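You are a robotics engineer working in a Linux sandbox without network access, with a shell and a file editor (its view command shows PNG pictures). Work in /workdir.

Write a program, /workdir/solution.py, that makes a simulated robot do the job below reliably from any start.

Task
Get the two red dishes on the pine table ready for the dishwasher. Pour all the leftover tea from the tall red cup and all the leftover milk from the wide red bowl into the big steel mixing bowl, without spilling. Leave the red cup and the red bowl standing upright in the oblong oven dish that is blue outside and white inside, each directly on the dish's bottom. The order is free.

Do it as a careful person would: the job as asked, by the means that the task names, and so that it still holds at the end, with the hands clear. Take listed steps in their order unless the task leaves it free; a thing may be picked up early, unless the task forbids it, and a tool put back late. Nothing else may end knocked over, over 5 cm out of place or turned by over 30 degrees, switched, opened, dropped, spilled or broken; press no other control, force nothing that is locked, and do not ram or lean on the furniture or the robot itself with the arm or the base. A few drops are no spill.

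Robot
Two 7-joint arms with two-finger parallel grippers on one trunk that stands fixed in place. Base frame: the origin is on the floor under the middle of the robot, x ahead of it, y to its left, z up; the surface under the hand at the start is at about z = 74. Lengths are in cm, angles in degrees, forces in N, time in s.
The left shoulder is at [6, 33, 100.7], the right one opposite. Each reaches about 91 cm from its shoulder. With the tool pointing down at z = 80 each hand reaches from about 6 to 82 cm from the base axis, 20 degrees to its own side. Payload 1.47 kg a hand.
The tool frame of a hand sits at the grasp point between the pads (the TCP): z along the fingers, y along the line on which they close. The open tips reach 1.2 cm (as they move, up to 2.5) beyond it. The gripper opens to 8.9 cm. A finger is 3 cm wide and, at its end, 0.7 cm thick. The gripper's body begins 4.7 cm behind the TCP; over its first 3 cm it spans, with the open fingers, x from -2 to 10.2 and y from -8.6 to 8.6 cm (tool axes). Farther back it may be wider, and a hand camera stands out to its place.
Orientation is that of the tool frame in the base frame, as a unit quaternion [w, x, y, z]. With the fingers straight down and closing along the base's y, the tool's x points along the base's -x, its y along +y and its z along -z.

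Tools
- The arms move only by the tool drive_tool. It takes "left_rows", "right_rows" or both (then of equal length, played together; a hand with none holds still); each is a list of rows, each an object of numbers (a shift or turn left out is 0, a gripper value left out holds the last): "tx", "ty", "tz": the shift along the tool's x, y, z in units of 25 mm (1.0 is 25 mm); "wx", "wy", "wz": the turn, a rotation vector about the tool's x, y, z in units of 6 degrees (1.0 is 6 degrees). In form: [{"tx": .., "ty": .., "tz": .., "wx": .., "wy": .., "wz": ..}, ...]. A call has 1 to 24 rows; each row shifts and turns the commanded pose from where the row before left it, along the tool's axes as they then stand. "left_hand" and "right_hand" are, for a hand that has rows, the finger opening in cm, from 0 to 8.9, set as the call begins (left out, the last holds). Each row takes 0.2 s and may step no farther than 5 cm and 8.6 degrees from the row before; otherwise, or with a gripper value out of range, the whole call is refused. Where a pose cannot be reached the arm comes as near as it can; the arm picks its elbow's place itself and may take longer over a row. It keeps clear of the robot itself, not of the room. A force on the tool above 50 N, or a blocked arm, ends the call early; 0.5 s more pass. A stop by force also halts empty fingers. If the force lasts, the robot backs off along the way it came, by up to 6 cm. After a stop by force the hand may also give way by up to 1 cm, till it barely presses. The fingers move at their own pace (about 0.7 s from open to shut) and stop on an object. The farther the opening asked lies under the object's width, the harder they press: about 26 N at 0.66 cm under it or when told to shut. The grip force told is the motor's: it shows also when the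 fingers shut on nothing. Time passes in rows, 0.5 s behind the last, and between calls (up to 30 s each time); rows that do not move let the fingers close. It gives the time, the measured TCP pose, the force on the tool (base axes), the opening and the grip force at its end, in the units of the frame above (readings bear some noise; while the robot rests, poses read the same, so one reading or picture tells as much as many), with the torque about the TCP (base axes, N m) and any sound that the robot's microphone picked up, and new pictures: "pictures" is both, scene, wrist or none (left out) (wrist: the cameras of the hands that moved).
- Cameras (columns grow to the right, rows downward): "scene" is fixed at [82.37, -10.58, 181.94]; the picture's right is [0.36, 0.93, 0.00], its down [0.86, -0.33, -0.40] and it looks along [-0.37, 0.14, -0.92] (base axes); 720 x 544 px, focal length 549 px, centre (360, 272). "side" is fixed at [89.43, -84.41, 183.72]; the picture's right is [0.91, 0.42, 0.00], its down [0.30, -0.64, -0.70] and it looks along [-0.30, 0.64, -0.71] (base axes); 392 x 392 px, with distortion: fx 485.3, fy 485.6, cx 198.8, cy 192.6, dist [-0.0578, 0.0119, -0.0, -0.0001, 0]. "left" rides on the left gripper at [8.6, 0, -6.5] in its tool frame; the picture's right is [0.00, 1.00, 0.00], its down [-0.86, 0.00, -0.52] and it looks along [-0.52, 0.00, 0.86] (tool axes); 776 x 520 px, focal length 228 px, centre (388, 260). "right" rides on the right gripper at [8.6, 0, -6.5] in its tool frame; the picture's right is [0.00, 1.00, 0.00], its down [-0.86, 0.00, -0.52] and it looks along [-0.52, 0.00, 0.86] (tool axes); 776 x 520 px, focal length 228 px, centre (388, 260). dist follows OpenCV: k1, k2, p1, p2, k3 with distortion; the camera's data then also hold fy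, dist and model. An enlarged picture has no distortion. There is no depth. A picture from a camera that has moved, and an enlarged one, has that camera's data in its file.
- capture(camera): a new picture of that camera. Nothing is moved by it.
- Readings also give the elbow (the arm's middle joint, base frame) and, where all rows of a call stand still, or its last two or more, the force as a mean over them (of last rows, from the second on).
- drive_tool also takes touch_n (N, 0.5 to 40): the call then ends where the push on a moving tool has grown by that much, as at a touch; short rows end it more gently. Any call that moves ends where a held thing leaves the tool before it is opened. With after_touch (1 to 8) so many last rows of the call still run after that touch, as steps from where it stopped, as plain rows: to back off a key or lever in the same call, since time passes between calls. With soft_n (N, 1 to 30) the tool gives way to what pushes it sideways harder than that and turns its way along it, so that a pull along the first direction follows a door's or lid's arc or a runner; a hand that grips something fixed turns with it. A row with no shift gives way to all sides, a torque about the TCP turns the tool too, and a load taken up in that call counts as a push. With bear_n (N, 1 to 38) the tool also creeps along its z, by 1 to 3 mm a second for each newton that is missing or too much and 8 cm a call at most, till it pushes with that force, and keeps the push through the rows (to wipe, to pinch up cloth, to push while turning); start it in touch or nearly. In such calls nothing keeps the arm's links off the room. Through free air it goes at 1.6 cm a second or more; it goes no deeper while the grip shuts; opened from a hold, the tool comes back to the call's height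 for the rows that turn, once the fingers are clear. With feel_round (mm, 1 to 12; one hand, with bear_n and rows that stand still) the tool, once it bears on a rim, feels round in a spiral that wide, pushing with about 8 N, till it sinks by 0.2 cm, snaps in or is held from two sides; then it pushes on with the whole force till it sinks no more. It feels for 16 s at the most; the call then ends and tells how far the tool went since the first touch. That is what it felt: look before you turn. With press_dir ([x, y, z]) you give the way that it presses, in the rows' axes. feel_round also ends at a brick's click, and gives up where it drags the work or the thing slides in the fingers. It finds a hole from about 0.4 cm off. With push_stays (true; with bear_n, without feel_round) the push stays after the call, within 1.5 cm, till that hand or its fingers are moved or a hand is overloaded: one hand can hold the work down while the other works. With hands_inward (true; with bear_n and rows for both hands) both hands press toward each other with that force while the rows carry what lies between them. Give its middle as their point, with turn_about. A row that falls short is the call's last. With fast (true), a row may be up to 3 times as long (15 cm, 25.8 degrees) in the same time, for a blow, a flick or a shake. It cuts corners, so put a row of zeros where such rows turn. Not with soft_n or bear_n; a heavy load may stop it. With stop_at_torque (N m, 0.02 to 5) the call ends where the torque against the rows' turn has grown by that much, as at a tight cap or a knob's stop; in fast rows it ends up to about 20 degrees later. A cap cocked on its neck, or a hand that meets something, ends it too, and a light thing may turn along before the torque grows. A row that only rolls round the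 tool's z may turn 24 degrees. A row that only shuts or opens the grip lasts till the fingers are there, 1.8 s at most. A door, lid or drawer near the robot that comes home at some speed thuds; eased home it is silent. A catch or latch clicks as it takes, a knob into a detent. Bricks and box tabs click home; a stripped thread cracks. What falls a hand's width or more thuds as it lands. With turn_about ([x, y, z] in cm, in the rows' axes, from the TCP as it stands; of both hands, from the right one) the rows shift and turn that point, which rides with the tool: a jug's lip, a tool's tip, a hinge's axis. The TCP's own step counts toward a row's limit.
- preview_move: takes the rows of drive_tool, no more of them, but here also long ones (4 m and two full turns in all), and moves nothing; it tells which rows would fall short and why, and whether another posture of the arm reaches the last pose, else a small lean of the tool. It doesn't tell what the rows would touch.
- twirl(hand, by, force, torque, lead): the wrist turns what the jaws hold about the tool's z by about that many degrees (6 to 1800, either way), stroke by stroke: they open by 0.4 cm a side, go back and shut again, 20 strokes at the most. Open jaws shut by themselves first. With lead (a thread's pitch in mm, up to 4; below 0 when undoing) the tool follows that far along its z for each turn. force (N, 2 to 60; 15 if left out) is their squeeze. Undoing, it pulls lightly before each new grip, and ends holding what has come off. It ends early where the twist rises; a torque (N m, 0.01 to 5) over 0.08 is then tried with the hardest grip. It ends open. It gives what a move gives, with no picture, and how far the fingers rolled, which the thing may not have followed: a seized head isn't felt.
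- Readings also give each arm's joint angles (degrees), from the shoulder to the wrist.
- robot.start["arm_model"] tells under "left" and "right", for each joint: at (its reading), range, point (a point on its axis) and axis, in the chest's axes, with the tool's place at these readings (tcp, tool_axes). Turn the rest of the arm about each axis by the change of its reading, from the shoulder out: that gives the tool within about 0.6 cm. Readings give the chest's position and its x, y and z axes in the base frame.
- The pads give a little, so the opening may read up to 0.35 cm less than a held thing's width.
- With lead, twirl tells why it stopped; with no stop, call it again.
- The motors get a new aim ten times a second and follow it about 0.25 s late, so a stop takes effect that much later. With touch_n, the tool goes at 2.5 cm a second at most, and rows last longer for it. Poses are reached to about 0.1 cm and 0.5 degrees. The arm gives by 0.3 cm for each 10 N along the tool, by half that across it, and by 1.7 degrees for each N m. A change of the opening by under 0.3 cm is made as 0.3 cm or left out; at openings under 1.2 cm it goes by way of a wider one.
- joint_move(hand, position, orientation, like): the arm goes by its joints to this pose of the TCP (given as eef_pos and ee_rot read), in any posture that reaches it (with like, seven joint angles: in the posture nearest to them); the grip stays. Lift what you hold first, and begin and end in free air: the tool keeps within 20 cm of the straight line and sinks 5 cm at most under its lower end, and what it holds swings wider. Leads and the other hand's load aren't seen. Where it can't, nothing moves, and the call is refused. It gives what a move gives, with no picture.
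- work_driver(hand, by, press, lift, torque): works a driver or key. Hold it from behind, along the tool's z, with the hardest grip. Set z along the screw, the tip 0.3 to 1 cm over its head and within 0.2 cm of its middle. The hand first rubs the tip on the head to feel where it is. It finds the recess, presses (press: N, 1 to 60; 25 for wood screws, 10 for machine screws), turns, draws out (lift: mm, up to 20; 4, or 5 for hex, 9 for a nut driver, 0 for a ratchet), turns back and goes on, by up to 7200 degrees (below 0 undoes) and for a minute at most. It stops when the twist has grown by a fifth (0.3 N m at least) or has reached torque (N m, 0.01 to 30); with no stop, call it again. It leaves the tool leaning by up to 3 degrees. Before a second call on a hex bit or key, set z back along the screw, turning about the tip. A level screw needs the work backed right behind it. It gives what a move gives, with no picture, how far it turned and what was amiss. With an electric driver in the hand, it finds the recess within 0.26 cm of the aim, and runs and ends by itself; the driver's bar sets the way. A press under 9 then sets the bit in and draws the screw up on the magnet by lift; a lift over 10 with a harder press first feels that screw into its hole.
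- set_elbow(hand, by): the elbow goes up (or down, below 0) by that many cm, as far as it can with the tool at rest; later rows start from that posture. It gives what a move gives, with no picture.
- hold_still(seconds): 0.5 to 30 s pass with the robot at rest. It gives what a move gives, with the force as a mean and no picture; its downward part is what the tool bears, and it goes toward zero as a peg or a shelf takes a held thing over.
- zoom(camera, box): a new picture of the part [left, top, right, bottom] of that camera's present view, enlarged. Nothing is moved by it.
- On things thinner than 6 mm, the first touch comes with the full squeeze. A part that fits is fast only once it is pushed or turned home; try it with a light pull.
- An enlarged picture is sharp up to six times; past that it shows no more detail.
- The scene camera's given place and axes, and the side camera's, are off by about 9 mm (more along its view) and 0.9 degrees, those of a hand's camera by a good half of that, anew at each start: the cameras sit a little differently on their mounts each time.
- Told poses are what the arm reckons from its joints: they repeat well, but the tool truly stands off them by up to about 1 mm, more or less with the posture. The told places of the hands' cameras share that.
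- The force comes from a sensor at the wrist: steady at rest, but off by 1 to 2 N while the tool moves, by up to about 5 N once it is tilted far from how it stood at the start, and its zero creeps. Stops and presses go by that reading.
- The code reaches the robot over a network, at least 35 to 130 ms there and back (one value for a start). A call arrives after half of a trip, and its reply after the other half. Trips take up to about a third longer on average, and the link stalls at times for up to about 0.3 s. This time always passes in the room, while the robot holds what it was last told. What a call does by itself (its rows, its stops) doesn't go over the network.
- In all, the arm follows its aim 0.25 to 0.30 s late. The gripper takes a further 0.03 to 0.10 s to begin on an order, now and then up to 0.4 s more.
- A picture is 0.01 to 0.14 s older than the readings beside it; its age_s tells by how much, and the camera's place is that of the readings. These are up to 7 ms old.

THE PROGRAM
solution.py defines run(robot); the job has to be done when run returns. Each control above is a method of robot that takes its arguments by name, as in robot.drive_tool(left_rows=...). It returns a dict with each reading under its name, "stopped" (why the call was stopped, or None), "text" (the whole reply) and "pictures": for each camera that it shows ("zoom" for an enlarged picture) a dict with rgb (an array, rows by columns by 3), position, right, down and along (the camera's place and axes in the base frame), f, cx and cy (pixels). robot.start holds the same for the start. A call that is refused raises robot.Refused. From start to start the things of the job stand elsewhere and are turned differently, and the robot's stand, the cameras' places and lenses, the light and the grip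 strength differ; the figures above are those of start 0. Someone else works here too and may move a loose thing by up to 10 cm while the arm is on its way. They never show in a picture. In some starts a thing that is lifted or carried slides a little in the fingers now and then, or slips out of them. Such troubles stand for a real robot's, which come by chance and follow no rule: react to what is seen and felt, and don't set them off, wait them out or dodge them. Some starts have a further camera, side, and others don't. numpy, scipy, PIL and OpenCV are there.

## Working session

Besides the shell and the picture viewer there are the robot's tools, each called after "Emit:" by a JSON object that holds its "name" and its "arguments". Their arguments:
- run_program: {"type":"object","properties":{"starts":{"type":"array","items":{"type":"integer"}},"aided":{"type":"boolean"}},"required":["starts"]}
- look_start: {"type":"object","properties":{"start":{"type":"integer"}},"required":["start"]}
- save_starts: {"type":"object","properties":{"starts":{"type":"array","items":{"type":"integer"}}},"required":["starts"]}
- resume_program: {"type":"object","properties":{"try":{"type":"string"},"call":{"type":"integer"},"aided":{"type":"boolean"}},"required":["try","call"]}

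Start 0 reads:
time_s: 0.0
left_eef_pos: [36.03, 15.21, 110.64]
left_ee_rot: [-0.001, 0.0, 1.0, 0.0]
left_wrist_force: [0.0, 0.0, 0.0]
left_torque: [0.0, 0.0, 0.0]
left_finger_gap: 8.88
left_grasp_force: 0.1
left_joint angles: [49.1, -25.3, -14.0, 117.6, -5.9, 87.2, -143.3]
left_elbow: [1.8, 39.8, 129.42]
right_eef_pos: [35.39, -16.81, 117.8]
right_ee_rot: [0.0, 0.001, 1.0, 0.0]
right_wrist_force: [0.0, 0.0, 0.0]
right_torque: [0.0, 0.0, 0.0]
right_finger_gap: 8.88
right_grasp_force: 0.0
right_joint angles: [66.5, -26.9, -25.4, 104.3, -11.4, 100.1, -138.4]
right_elbow: [4.41, -42.2, 129.0]
chest position: [0.01, -0.02, 100.71]
chest axes: [[1.0, -0.0004, 0.0], [0.0004, 1.0, 0.0], [0.0, 0.0, 1.0]]
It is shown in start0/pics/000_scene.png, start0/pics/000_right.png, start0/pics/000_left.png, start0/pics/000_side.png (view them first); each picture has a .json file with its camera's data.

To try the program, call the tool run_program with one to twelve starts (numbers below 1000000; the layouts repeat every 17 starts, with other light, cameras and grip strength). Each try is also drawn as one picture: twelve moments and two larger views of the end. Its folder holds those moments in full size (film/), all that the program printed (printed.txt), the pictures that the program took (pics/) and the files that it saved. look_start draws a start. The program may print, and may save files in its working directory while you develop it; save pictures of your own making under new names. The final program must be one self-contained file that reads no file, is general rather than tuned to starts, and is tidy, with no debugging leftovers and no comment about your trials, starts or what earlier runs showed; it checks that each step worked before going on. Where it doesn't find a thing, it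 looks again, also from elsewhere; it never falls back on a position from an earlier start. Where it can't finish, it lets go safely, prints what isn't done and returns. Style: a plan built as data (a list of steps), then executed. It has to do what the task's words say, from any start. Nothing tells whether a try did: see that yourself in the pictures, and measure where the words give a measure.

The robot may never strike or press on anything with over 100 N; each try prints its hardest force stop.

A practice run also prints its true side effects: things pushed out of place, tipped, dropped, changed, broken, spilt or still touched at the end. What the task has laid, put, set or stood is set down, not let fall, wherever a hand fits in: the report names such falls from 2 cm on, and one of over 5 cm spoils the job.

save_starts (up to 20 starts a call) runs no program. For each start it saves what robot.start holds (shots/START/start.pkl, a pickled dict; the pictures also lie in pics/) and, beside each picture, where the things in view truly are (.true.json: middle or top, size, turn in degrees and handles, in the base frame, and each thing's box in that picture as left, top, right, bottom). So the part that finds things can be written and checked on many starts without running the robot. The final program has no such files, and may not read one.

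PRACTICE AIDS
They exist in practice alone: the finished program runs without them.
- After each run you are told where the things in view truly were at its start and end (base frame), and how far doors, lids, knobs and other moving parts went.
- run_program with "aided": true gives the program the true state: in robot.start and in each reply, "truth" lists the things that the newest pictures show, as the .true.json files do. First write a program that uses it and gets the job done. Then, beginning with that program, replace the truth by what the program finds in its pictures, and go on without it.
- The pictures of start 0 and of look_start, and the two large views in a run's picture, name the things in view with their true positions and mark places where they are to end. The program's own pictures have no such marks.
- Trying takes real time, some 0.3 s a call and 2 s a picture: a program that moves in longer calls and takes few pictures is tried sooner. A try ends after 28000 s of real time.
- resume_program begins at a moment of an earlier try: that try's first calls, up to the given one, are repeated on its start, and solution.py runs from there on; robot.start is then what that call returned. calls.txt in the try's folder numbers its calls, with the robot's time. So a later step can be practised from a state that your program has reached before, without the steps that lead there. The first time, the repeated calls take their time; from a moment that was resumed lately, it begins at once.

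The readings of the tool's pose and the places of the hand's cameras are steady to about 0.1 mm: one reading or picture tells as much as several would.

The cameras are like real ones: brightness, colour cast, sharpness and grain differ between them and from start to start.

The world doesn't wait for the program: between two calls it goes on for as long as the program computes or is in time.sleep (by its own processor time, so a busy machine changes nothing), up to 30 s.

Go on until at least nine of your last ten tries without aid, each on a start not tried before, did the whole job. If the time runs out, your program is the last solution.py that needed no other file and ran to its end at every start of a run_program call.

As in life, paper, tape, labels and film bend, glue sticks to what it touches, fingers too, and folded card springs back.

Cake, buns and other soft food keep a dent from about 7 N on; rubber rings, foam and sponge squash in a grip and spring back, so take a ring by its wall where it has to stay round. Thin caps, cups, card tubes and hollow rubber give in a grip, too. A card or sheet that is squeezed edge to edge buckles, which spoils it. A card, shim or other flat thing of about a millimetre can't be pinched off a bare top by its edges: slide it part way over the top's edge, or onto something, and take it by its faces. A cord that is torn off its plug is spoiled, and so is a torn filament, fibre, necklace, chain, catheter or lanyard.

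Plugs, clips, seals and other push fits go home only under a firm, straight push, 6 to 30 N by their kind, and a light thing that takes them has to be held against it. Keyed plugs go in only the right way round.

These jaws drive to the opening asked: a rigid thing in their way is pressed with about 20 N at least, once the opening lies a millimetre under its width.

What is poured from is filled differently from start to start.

```bash
cd /workdir; ls -laR . | head -50; for f in start0/pics/*.json; do echo $f; cat $f; echo; done; nproc; free -g; python3 -c "import sys,numpy,scipy,cv2,PIL;print(sys.version,numpy.__version__,scipy.__version__,cv2.__version__)"
```

```text
.:
total 16
drwxr-xr-x  4 agent agent 4096 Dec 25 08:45 .
drwxr-xr-x 22 root  root  4096 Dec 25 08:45 ..
drwxr-xr-x  2 agent agent 4096 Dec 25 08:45 pics
drwxr-xr-x  3 agent agent 4096 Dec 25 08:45 start0

./pics:
total 8
drwxr-xr-x 2 agent agent 4096 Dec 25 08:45 .
drwxr-xr-x 4 agent agent 4096 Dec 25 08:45 ..

./start0:
total 12
drwxr-xr-x 3 agent agent 4096 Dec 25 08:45 .
drwxr-xr-x 4 agent agent 4096 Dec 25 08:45 ..
drwxr-xr-x 2 agent agent 4096 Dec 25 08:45 pics

./start0/pics:
total 1776
drwxr-xr-x 2 agent agent   4096 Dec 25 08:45 .
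drwxr-xr-x 3 agent agent   4096 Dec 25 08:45 ..
-rw-r--r-- 1 agent agent    195 Jan  1  1970 000_left.json
-rw-r--r-- 1 agent agent 453082 Jan  1  1970 000_left.png
-rw-r--r-- 1 agent agent    190 Jan  1  1970 000_right.json
-rw-r--r-- 1 agent agent 552093 Jan  1  1970 000_right.png
-rw-r--r-- 1 agent agent    194 Jan  1  1970 000_scene.json
-rw-r--r-- 1 agent agent 554448 Jan  1  1970 000_scene.png
-rw-r--r-- 1 agent agent    273 Jan  1  1970 000_side.json
-rw-r--r-- 1 agent agent 229304 Jan  1  1970 000_side.png
start0/pics/000_left.json
{"position": [27.42, 15.25, 117.05], "right": [-0.0006, 1.0, -0.0004], "down": [0.8567, 0.0007, 0.5158], "along": [0.5158, -0.0001, -0.8567], "f": 227.7, "cx": 388.0, "cy": 260.0, "age_s": 0.048}
start0/pics/000_right.json
{"position": [26.81, -16.82, 124.22], "right": [-0.0003, 1.0, 0.0003], "down": [0.856, 0.0001, 0.517], "along": [0.517, 0.0004, -0.856], "f": 227.7, "cx": 388.0, "cy": 260.0, "age_s": 0.031}
start0/pics/000_scene.json
{"position": [82.37, -10.58, 181.94], "right": [0.3646, 0.9312, 0.0], "down": [0.8554, -0.3349, -0.3952], "along": [-0.368, 0.1441, -0.9186], "f": 548.7, "cx": 360.0, "cy": 272.0, "age_s": 0.05}
start0/pics/000_side.json
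{"position": [89.43, -84.41, 183.72], "right": [0.9073, 0.4205, 0.0], "down": [0.2984, -0.6438, -0.7046], "along": [-0.2963, 0.6393, -0.7096], "f": 485.3, "cx": 198.8, "cy": 192.6, "fy": 485.6, "dist": [-0.0578, 0.0119, -0.0, -0.0001, 0], "model": "radial", "age_s": 0.047}
2
               total        used        free      shared  buff/cache   available
Mem:               3           0           3           0           0           3
Swap:              0           0           0
3.13.15 (main, Aug  5 2026, 12:25:43) [GCC 15.3.0] 2.3.5 1.16.1 4.12.0
```

View /workdir/start0/pics/000_scene.png

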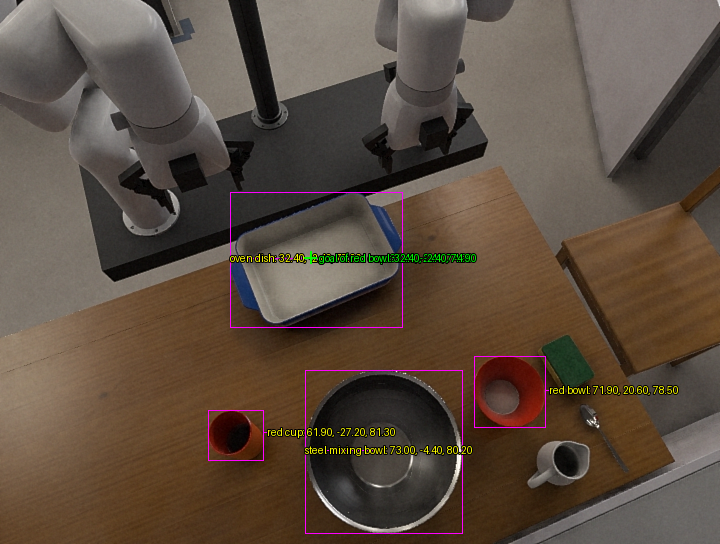

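View /workdir/start0/pics/000_right.png

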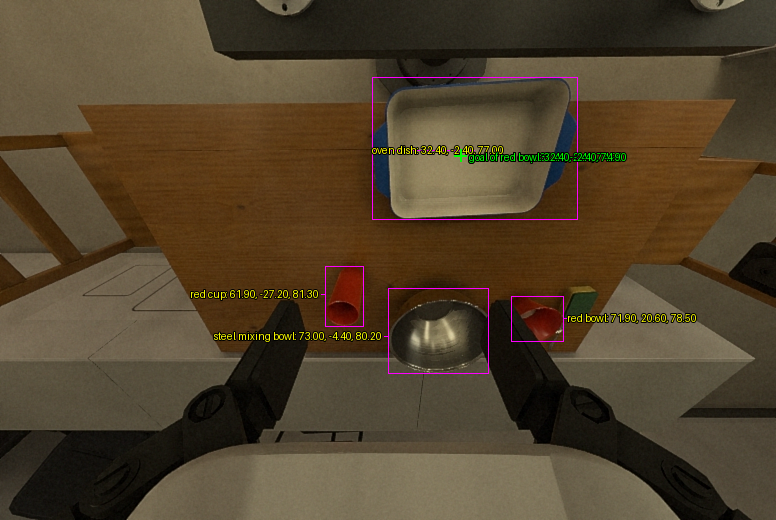

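View /workdir/start0/pics/000_left.png

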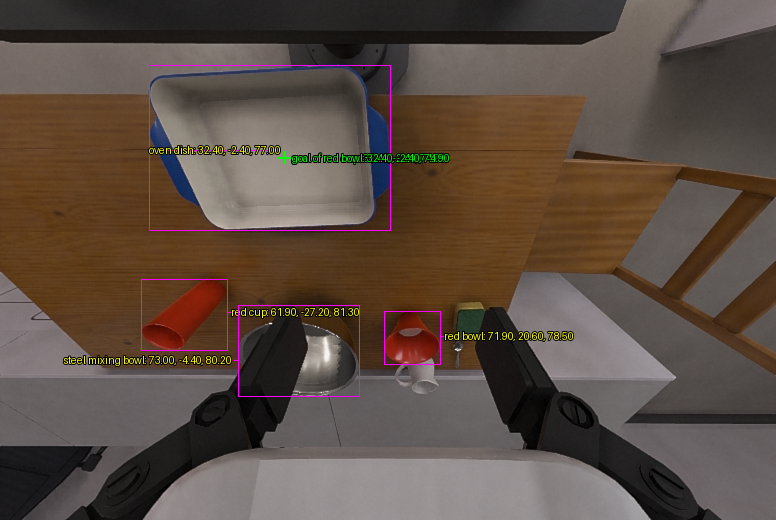

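View /workdir/start0/pics/000_side.png

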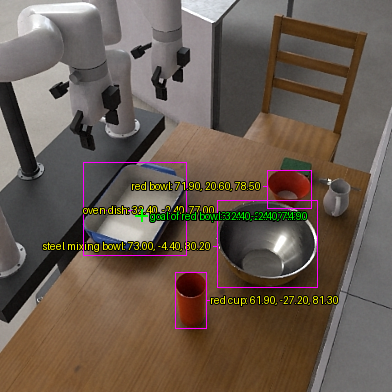

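Emit:
{"name": "save_starts", "arguments": {"starts": [0,1,2,3,4,5,6,7,8,9,10,11,12,13,14,15,16]}}

```text
shots/0: start.pkl, pics/000_scene.true.json, pics/000_right.true.json, pics/000_left.true.json, pics/000_side.true.json
shots/1: start.pkl, pics/000_scene.true.json, pics/000_right.true.json, pics/000_left.true.json, pics/000_side.true.json
shots/2: start.pkl, pics/000_scene.true.json, pics/000_right.true.json, pics/000_left.true.json, pics/000_side.true.json
shots/3: start.pkl, pics/000_scene.true.json, pics/000_right.true.json, pics/000_left.true.json, pics/000_side.true.json
shots/4: start.pkl, pics/000_scene.true.json, pics/000_right.true.json, pics/000_left.true.json, pics/000_side.true.json
shots/5: start.pkl, pics/000_scene.true.json, pics/000_right.true.json, pics/000_left.true.json, pics/000_side.true.json
shots/6: start.pkl, pics/000_scene.true.json, pics/000_right.true.json, pics/000_left.true.json, pics/000_side.true.json
shots/7: start.pkl, pics/000_scene.true.json, pics/000_right.true.json, pics/000_left.true.json, pics/000_side.true.json
shots/8: start.pkl, pics/000_scene.true.json, pics/000_right.true.json, pics/000_left.true.json, pics/000_side.true.json
shots/9: start.pkl, pics/000_scene.true.json, pics/000_right.true.json, pics/000_left.true.json, pics/000_side.true.json
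shots/10: start.pkl, pics/000_scene.true.json, pics/000_right.true.json, pics/000_left.true.json, pics/000_side.true.json
shots/11: start.pkl, pics/000_scene.true.json, pics/000_right.true.json, pics/000_left.true.json, pics/000_side.true.json
shots/12: start.pkl, pics/000_scene.true.json, pics/000_right.true.json, pics/000_left.true.json, pics/000_side.true.json
shots/13: start.pkl, pics/000_scene.true.json, pics/000_right.true.json, pics/000_left.true.json, pics/000_side.true.json
shots/14: start.pkl, pics/000_scene.true.json, pics/000_right.true.json, pics/000_left.true.json, pics/000_side.true.json
shots/15: start.pkl, pics/000_scene.true.json, pics/000_right.true.json, pics/000_left.true.json, pics/000_side.true.json
shots/16: start.pkl, pics/000_scene.true.json, pics/000_right.true.json, pics/000_left.true.json, pics/000_side.true.json
```

```bash
cd /workdir; ls shots/0 shots/0/pics; cat shots/0/pics/000_scene.true.json; echo; python3 -c "
import pickle
s=pickle.load(open('shots/0/start.pkl','rb'))
for k,v in s.items():
    if k=='pictures':
        for c,p in v.items(): print(c,{a:(b if a!='rgb' else b.shape) for a,b in p.items()})
    else: print(k,repr(v))
"
```

```text
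shots/0:
pics
start.pkl

shots/0/pics:
000_left.json
000_left.png
000_left.true.json
000_right.json
000_right.png
000_right.true.json
000_scene.json
000_scene.png
000_scene.true.json
000_side.json
000_side.png
000_side.true.json
{"time_s": 0.0, "things": [{"name": "red cup", "centre": [61.9, -27.2, 81.3], "size": [7.2, 7.1, 14.6], "yaw": 53.0, "tilt": 0, "foot_top_z": [74.0, 88.6], "box": [208, 410, 263, 460]}, {"name": "steel mixing bowl", "centre": [73.0, -4.4, 80.2], "size": [26.0, 25.6, 12.5], "yaw": 103.0, "tilt": 0, "foot_top_z": [74.0, 86.5], "box": [305, 370, 462, 533]}, {"name": "oven dish", "centre": [32.4, -2.4, 77.0], "size": [35.0, 22.0, 6.0], "yaw": 93.0, "tilt": 0, "foot_top_z": [74.0, 80.0], "handles": [[33.2, -19.1, 79.6], [31.6, 14.3, 79.6]], "box": [230, 192, 402, 327]}, {"name": "red bowl", "centre": [71.9, 20.6, 78.5], "size": [12.8, 12.5, 8.9], "yaw": -98.0, "tilt": 0, "foot_top_z": [74.0, 82.9], "box": [474, 356, 545, 427]}]}
stopped None
text 'time_s: 0.0\nleft_eef_pos: [36.03, 15.21, 110.64]\nleft_ee_rot: [-0.001, 0.0, 1.0, 0.0]\nleft_wrist_force: [0.0, 0.0, 0.0]\nleft_torque: [0.0, 0.0, 0.0]\nleft_finger_gap: 8.88\nleft_grasp_force: 0.1\nleft_joint angles: [49.1, -25.3, -14.0, 117.6, -5.9, 87.2, -143.3]\nleft_elbow: [1.8, 39.8, 129.42]\nright_eef_pos: [35.39, -16.81, 117.8]\nright_ee_rot: [0.0, 0.001, 1.0, 0.0]\nright_wrist_force: [0.0, 0.0, 0.0]\nright_torque: [0.0, 0.0, 0.0]\nright_finger_gap: 8.88\nright_grasp_force: 0.0\nright_joint angles: [66.5, -26.9, -25.4, 104.3, -11.4, 100.1, -138.4]\nright_elbow: [4.41, -42.2, 129.0]\nchest position: [0.01, -0.02, 100.71]\nchest axes: [[1.0, -0.0004, 0.0], [0.0004, 1.0, 0.0], [0.0, 0.0, 1.0]]'
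time_s 0.0
left_eef_pos [36.03, 15.21, 110.64]
left_ee_rot [-0.001, 0.0, 1.0, 0.0]
left_wrist_force [0.0, 0.0, 0.0]
left_torque [0.0, 0.0, 0.0]
left_finger_gap 8.88
left_grasp_force 0.1
left_joint angles [49.1, -25.3, -14.0, 117.6, -5.9, 87.2, -143.3]
left_elbow [1.8, 39.8, 129.42]
right_eef_pos [35.39, -16.81, 117.8]
right_ee_rot [0.0, 0.001, 1.0, 0.0]
right_wrist_force [0.0, 0.0, 0.0]
right_torque [0.0, 0.0, 0.0]
right_finger_gap 8.88
right_grasp_force 0.0
right_joint angles [66.5, -26.9, -25.4, 104.3, -11.4, 100.1, -138.4]
right_elbow [4.41, -42.2, 129.0]
chest position [0.01, -0.02, 100.71]
chest axes [[1.0, -0.0004, 0.0], [0.0004, 1.0, 0.0], [0.0, 0.0, 1.0]]
scene {'position': array([ 82.37, -10.58, 181.94]), 'right': array([0.3646, 0.9312, 0.    ]), 'down': array([ 0.8554, -0.3349, -0.3952]), 'along': array([-0.368 ,  0.1441, -0.9186]), 'f': 548.7, 'cx': 360.0, 'cy': 272.0, 'age_s': 0.05, 'rgb': (544, 720, 3)}
right {'position': array([ 26.81, -16.82, 124.22]), 'right': array([-3.e-04,  1.e+00,  3.e-04]), 'down': array([8.56e-01, 1.00e-04, 5.17e-01]), 'along': array([ 5.17e-01,  4.00e-04, -8.56e-01]), 'f': 227.7, 'cx': 388.0, 'cy': 260.0, 'age_s': 0.031, 'rgb': (520, 776, 3)}
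left {'position': array([ 27.42,  15.25, 117.05]), 'right': array([-6.e-04,  1.e+00, -4.e-04]), 'down': array([8.567e-01, 7.000e-04, 5.158e-01]), 'along': array([ 5.158e-01, -1.000e-04, -8.567e-01]), 'f': 227.7, 'cx': 388.0, 'cy': 260.0, 'age_s': 0.048, 'rgb': (520, 776, 3)}
side {'position': array([ 89.43, -84.41, 183.72]), 'right': array([0.9073, 0.4205, 0.    ]), 'down': array([ 0.2984, -0.6438, -0.7046]), 'along': array([-0.2963,  0.6393, -0.7096]), 'f': 485.3, 'cx': 198.8, 'cy': 192.6, 'fy': 485.6, 'dist': array([-0.0578,  0.0119, -0.    , -0.0001,  0.    ]), 'model': 'radial', 'age_s': 0.047, 'rgb': (392, 392, 3)}
arm_model {'left': {'at': [49.13, -25.33, -14.01, 117.56, -5.89, 87.2, -143.3], 'range': [[-175.0, 175.0], [-116.0, 118.0], [-175.0, 175.0], [-3.0, 181.0], [-175.0, 175.0], [-95.0, 178.0], [-175.0, 175.0]], 'point': [[6.0, 33.0, 0.0], [6.0, 33.0, 0.0], [-2.2, 42.48, 26.48], [1.77, 39.83, 28.66], [29.98, 19.79, 34.64], [29.98, 19.79, 34.64], [36.06, 15.25, 24.93]], 'axis': [[0.0, 0.0, -1.0], [0.7562, 0.6543, 0.0], [0.28, -0.3236, -0.9038], [0.5905, 0.8004, -0.1036], [-0.8006, 0.5972, 0.0502], [0.5979, 0.8016, -0.0012], [0.0018, 0.0002, 1.0]], 'slides': [False, False, False, False, False, False, False], 'tcp': [36.03, 15.24, 9.95], 'tool_axes': [[-1.0, 0.0004, 0.0018], [0.0004, 1.0, -0.0002], [-0.0018, -0.0002, -1.0]]}, 'right': {'at': [66.53, -26.95, -25.38, 104.34, -11.37, 100.15, -138.38], 'range': [[-175.0, 175.0], [-116.0, 118.0], [-175.0, 175.0], [-3.0, 181.0], [-175.0, 175.0], [-95.0, 178.0], [-175.0, 175.0]], 'point': [[6.0, -33.0, 0.0], [6.0, -33.0, 0.0], [0.71, -45.18, 26.12], [4.46, -42.2, 28.27], [29.7, -21.85, 41.77], [29.7, -21.85, 41.77], [35.38, -16.81, 32.07]], 'axis': [[0.0, 0.0, 1.0], [-0.9173, 0.3983, 0.0], [-0.1805, -0.4157, 0.8914], [-0.6765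, 0.7103, 0.1943], [0.7364, 0.6533, 0.1758], [-0.6637, 0.748, 0.0003], [-0.0004, 0.0, -1.0]], 'slides': [False, False, False, False, False, False, False], 'tcp': [35.37, -16.81, 17.09], 'tool_axes': [[-1.0, 0.0007, 0.0004], [0.0007, 1.0, 0.0], [-0.0004, 0.0, -1.0]]}}
```

```bash
cd /workdir; cat > summ.py <<'E'
import pickle,json,sys,glob
import numpy as np
from PIL import Image, ImageDraw
ids=[int(a) for a in sys.argv[1:]]
for i in ids:
    s=pickle.load(open(f'shots/{i}/start.pkl','rb'))
    th={}
    for f in glob.glob(f'shots/{i}/pics/*.true.json'):
        for t in json.load(open(f))['things']: th[t['name']]=t
    p=s['pictures']['scene']
    print(i,list(s['pictures']),'scene',p['position'],p['f'],p['rgb'].shape,'L',s['left_eef_pos'],'R',s['right_eef_pos'],'chest',s['chest position'], s['arm_model']['left']['point'][0], s['pictures']['left']['f'])
    for n in sorted(th):
        t=th[n]; print('    ',n,t['centre'],t['size'],t['yaw'],t['foot_top_z'])
E
python3 summ.py $(seq 0 16)
python3 - <<'E'
import pickle
from PIL import Image, ImageDraw
for k,ids in enumerate([range(0,6),range(6,12),range(12,17)]):
    im=Image.new('RGB',(720*3,544*2))
    for j,i in enumerate(ids):
        s=pickle.load(open(f'shots/{i}/start.pkl','rb'))
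        a=Image.fromarray(s['pictures']['scene']['rgb']); ImageDraw.Draw(a).text((5,5),str(i),fill=(255,255,0))
        im.paste(a,(720*(j%3),544*(j//3)))
    im.save(f'pics/m{k}.png')
E
```

```text
0 ['scene', 'right', 'left', 'side'] scene [ 82.37 -10.58 181.94] 548.7 (544, 720, 3) L [36.03, 15.21, 110.64] R [35.39, -16.81, 117.8] chest [0.01, -0.02, 100.71] [6.0, 33.0, 0.0] 227.7
     oven dish [32.4, -2.4, 77.0] [35.0, 22.0, 6.0] 93.0 [74.0, 80.0]
     red bowl [71.9, 20.6, 78.5] [12.8, 12.5, 8.9] -98.0 [74.0, 82.9]
     red cup [61.9, -27.2, 81.3] [7.2, 7.1, 14.6] 53.0 [74.0, 88.6]
     steel mixing bowl [73.0, -4.4, 80.2] [26.0, 25.6, 12.5] 103.0 [74.0, 86.5]
1 ['scene', 'right', 'left', 'side'] scene [ 49.67 -17.93 190.09] 640.9 (544, 720, 3) L [38.86, 25.09, 111.08] R [37.3, -11.94, 118.04] chest [-0.0, -0.01, 100.69] [6.0, 33.0, 0.0] 227.7
     oven dish [34.2, 20.5, 77.0] [35.0, 22.0, 6.0] -94.0 [74.0, 80.0]
     red bowl [60.1, 22.9, 78.5] [12.8, 12.5, 8.9] -7.0 [74.0, 82.9]
     red cup [36.9, -24.9, 81.3] [7.2, 7.1, 14.6] -83.0 [74.0, 88.6]
     steel mixing bowl [72.0, -5.5, 80.2] [26.0, 25.6, 12.5] -131.0 [74.0, 86.5]
2 ['scene', 'right', 'left', 'side'] scene [ 53.34  -2.49 188.98] 490.5 (544, 720, 3) L [37.45, 11.33, 112.19] R [33.92, -19.54, 119.06] chest [0.0, -0.01, 100.69] [6.0, 33.0, 0.0] 227.7
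     oven dish [31.8, 3.7, 77.0] [35.0, 22.0, 6.0] -100.0 [74.0, 80.0]
     red bowl [62.0, 6.4, 78.5] [12.8, 12.5, 8.9] 9.0 [74.0, 82.9]
     red cup [49.7, -21.7, 81.3] [7.2, 7.1, 14.6] 5.0 [74.0, 88.6]
     steel mixing bowl [74.0, -27.0, 80.2] [26.0, 25.6, 12.5] -110.0 [74.0, 86.5]
3 ['scene', 'right', 'left', 'side'] scene [ 58.77  -9.56 192.19] 509.8 (544, 720, 3) L [38.48, 7.23, 117.02] R [35.82, -29.26, 111.38] chest [0.0, -0.01, 100.7] [6.0, 33.0, 0.0] 227.7
     oven dish [34.5, 7.9, 77.0] [35.0, 22.0, 6.0] 161.0 [74.0, 80.0]
     red bowl [63.2, 0.8, 78.5] [12.8, 12.5, 8.9] 91.0 [74.0, 82.9]
     red cup [34.1, -40.5, 81.3] [7.2, 7.1, 14.6] 22.0 [74.0, 88.6]
     steel mixing bowl [71.5, -26.6, 80.2] [26.0, 25.6, 12.5] -74.0 [74.0, 86.5]
4 ['scene', 'right', 'left', 'side'] scene [ 47.95 -23.26 184.36] 446.4 (544, 720, 3) L [38.5, 7.09, 119.48] R [37.22, -27.51, 113.0] chest [-0.0, -0.01, 100.71] [6.0, 33.0, 0.0] 227.7
     oven dish [36.9, 1.1, 77.0] [35.0, 22.0, 6.0] -76.0 [74.0, 80.0]
     red bowl [63.5, 3.1, 78.5] [12.8, 12.5, 8.9] 102.0 [74.0, 82.9]
     red cup [55.3, -42.8, 81.3] [7.2, 7.1, 14.6] -134.0 [74.0, 88.6]
     steel mixing bowl [70.0, -19.7, 80.2] [26.0, 25.6, 12.5] 180.0 [74.0, 86.5]
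5 ['scene', 'right', 'left', 'side'] scene [ 37.57 -17.04 188.19] 592.2 (544, 720, 3) L [31.76, 4.28, 115.17] R [33.49, -20.28, 117.56] chest [-0.01, -0.0, 100.71] [6.0, 33.0, 0.0] 227.7
     oven dish [27.9, 0.6, 77.0] [35.0, 22.0, 6.0] 92.0 [74.0, 80.0]
     red bowl [56.7, 7.9, 78.5] [12.8, 12.5, 8.9] -175.0 [74.0, 82.9]
     red cup [64.6, -40.9, 81.3] [7.2, 7.1, 14.6] -50.0 [74.0, 88.6]
     steel mixing bowl [70.0, -18.4, 80.2] [26.0, 25.6, 12.5] -180.0 [74.0, 86.5]
6 ['scene', 'right', 'left', 'side'] scene [ 72.49  14.3  178.98] 495.0 (544, 720, 3) L [37.25, 12.03, 111.31] R [36.22, -14.86, 114.97] chest [0.0, -0.0, 100.73] [6.0, 33.0, 0.0] 227.7
     oven dish [30.5, -4.4, 77.0] [35.0, 22.0, 6.0] -90.0 [74.0, 80.0]
     red bowl [46.9, 23.8, 78.5] [12.8, 12.5, 8.9] -44.0 [74.0, 82.9]
     red cup [58.7, -26.8, 81.3] [7.2, 7.1, 14.6] -173.0 [74.0, 88.6]
     steel mixing bowl [69.3, -6.6, 80.2] [26.0, 25.6, 12.5] -7.0 [74.0, 86.5]
7 ['scene', 'right', 'left', 'side'] scene [6.7640e+01 4.0000e-02 1.8539e+02] 566.4 (544, 720, 3) L [37.97, 9.65, 110.76] R [38.78, -25.2, 111.58] chest [0.02, 0.01, 100.69] [6.0, 33.0, 0.0] 227.7
     oven dish [32.1, -8.5, 77.0] [35.0, 22.0, 6.0] 88.0 [74.0, 80.0]
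     red bowl [62.7, 5.9, 78.5] [12.8, 12.5, 8.9] 178.0 [74.0, 82.9]
     red cup [50.1, -16.7, 81.3] [7.2, 7.1, 14.6] -104.0 [74.0, 88.6]
     steel mixing bowl [77.4, -23.9, 80.2] [26.0, 25.6, 12.5] -106.0 [74.0, 86.5]
8 ['scene', 'right', 'left', 'side'] scene [ 68.18  15.3  187.72] 531.9 (544, 720, 3) L [33.43, 20.4, 113.65] R [36.45, -14.29, 117.36] chest [0.0, -0.0, 100.69] [6.0, 33.0, 0.0] 227.7
     oven dish [34.1, 15.3, 77.0] [35.0, 22.0, 6.0] 103.0 [74.0, 80.0]
     red bowl [66.0, 20.7, 78.5] [12.8, 12.5, 8.9] -4.0 [74.0, 82.9]
     red cup [32.3, -17.7, 81.3] [7.2, 7.1, 14.6] -41.0 [74.0, 88.6]
     steel mixing bowl [81.1, -20.8, 80.2] [26.0, 25.6, 12.5] -178.0 [74.0, 86.5]
9 ['scene', 'right', 'left', 'side'] scene [ 86.74 -13.43 183.99] 532.6 (544, 720, 3) L [39.09, 2.69, 107.6] R [34.5, -30.87, 115.65] chest [0.01, -0.01, 100.7] [6.0, 33.0, 0.0] 227.7
     oven dish [44.9, -15.6, 77.0] [35.0, 22.0, 6.0] 1.0 [74.0, 80.0]
     red bowl [44.6, 16.1, 78.5] [12.8, 12.5, 8.9] 87.0 [74.0, 82.9]
     red cup [39.1, -38.7, 81.3] [7.2, 7.1, 14.6] 150.0 [74.0, 88.6]
     steel mixing bowl [78.4, -20.8, 80.2] [26.0, 25.6, 12.5] 173.0 [74.0, 86.5]
10 ['scene', 'right', 'left', 'side'] scene [ 72.44 -18.89 184.75] 481.0 (544, 720, 3) L [39.2, -0.14, 115.95] R [40.07, -40.56, 115.12] chest [0.0, 0.02, 100.71] [6.0, 33.0, 0.0] 227.7
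     oven dish [35.5, -16.0, 77.0] [35.0, 22.0, 6.0] -90.0 [74.0, 80.0]
     red bowl [56.1, -3.6, 78.5] [12.8, 12.5, 8.9] -176.0 [74.0, 82.9]
     red cup [56.5, -43.2, 81.3] [7.2, 7.1, 14.6] 173.0 [74.0, 88.6]
     steel mixing bowl [77.6, -18.4, 80.2] [26.0, 25.6, 12.5] -89.0 [74.0, 86.5]
11 ['scene', 'right', 'left', 'side'] scene [ 74.43   1.47 197.08] 491.1 (544, 720, 3) L [36.12, 15.08, 113.52] R [33.04, -62.54, 111.22] chest [-0.01, -0.01, 100.69] [6.0, 33.0, 0.0] 227.7
     oven dish [43.2, -4.4, 77.0] [35.0, 22.0, 6.0] -82.0 [74.0, 80.0]
     red bowl [64.4, 29.0, 78.5] [12.8, 12.5, 8.9] 118.0 [74.0, 82.9]
     red cup [75.7, -33.2, 81.3] [7.2, 7.1, 14.6] 110.0 [74.0, 88.6]
     steel mixing bowl [81.3, -11.7, 80.2] [26.0, 25.6, 12.5] 4.0 [74.0, 86.5]
12 ['scene', 'right', 'left', 'side'] scene [ 76.44 -48.18 212.29] 747.3 (544, 720, 3) L [39.16, -0.42, 117.59] R [35.35, -29.82, 115.54] chest [0.01, 0.01, 100.69] [6.0, 33.0, 0.0] 227.7
     oven dish [30.5, -16.3, 77.0] [35.0, 22.0, 6.0] -90.0 [74.0, 80.0]
     red bowl [47.4, 13.4, 78.5] [12.8, 12.5, 8.9] -14.0 [74.0, 82.9]
     red cup [38.1, -43.0, 81.3] [7.2, 7.1, 14.6] -78.0 [74.0, 88.6]
     steel mixing bowl [73.8, -21.3, 80.2] [26.0, 25.6, 12.5] 9.0 [74.0, 86.5]
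13 ['scene', 'right', 'left', 'side'] scene [ 62.94  -5.6  186.91] 455.2 (544, 720, 3) L [38.24, 8.27, 117.02] R [32.26, -22.19, 115.58] chest [0.01, 0.01, 100.69] [6.0, 33.0, 0.0] 227.7
     oven dish [30.5, -6.8, 77.0] [35.0, 22.0, 6.0] -90.0 [74.0, 80.0]
     red bowl [56.1, 13.0, 78.5] [12.8, 12.5, 8.9] 133.0 [74.0, 82.9]
     red cup [57.6, -36.5, 81.3] [7.2, 7.1, 14.6] -119.0 [74.0, 88.6]
     steel mixing bowl [76.2, -11.1, 80.2] [26.0, 25.6, 12.5] -92.0 [74.0, 86.5]
14 ['scene', 'right', 'left', 'side'] scene [ 74.29 -15.48 195.33] 555.3 (544, 720, 3) L [38.88, 4.67, 107.59] R [36.73, -28.17, 112.18] chest [-0.01, 0.02, 100.69] [6.0, 33.0, 0.0] 227.7
     oven dish [34.4, -27.1, 77.0] [35.0, 22.0, 6.0] 74.0 [74.0, 80.0]
     red bowl [47.9, 25.1, 78.5] [12.8, 12.5, 8.9] 165.0 [74.0, 82.9]
     red cup [68.8, -34.4, 81.3] [7.2, 7.1, 14.6] -150.0 [74.0, 88.6]
     steel mixing bowl [80.4, -13.2, 80.2] [26.0, 25.6, 12.5] -86.0 [74.0, 86.5]
15 ['scene', 'right', 'left', 'side'] scene [ 49.74   8.13 185.64] 565.4 (544, 720, 3) L [38.41, 7.72, 110.39] R [39.37, -24.31, 109.86] chest [-0.0, -0.01, 100.69] [6.0, 33.0, 0.0] 227.7
     oven dish [29.5, -12.7, 77.0] [35.0, 22.0, 6.0] 83.0 [74.0, 80.0]
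     red bowl [65.5, 15.5, 78.5] [12.8, 12.5, 8.9] 91.0 [74.0, 82.9]
     red cup [49.0, -30.3, 81.3] [7.2, 7.1, 14.6] -64.0 [74.0, 88.6]
     steel mixing bowl [66.5, -9.1, 80.2] [26.0, 25.6, 12.5] 87.0 [74.0, 86.5]
16 ['scene', 'right', 'left', 'side'] scene [ 67.99 -27.95 180.88] 630.3 (544, 720, 3) L [38.36, 7.98, 111.03] R [37.76, -26.69, 111.8] chest [-0.0, -0.01, 100.69] [6.0, 33.0, 0.0] 227.7
     oven dish [30.5, -8.9, 77.0] [35.0, 22.0, 6.0] -90.0 [74.0, 80.0]
     red bowl [54.9, 8.5, 78.5] [12.8, 12.5, 8.9] -9.0 [74.0, 82.9]
     red cup [51.4, -22.6, 81.3] [7.2, 7.1, 14.6] 101.0 [74.0, 88.6]
     steel mixing bowl [73.1, -19.2, 80.2] [26.0, 25.6, 12.5] 96.0 [74.0, 86.5]
```

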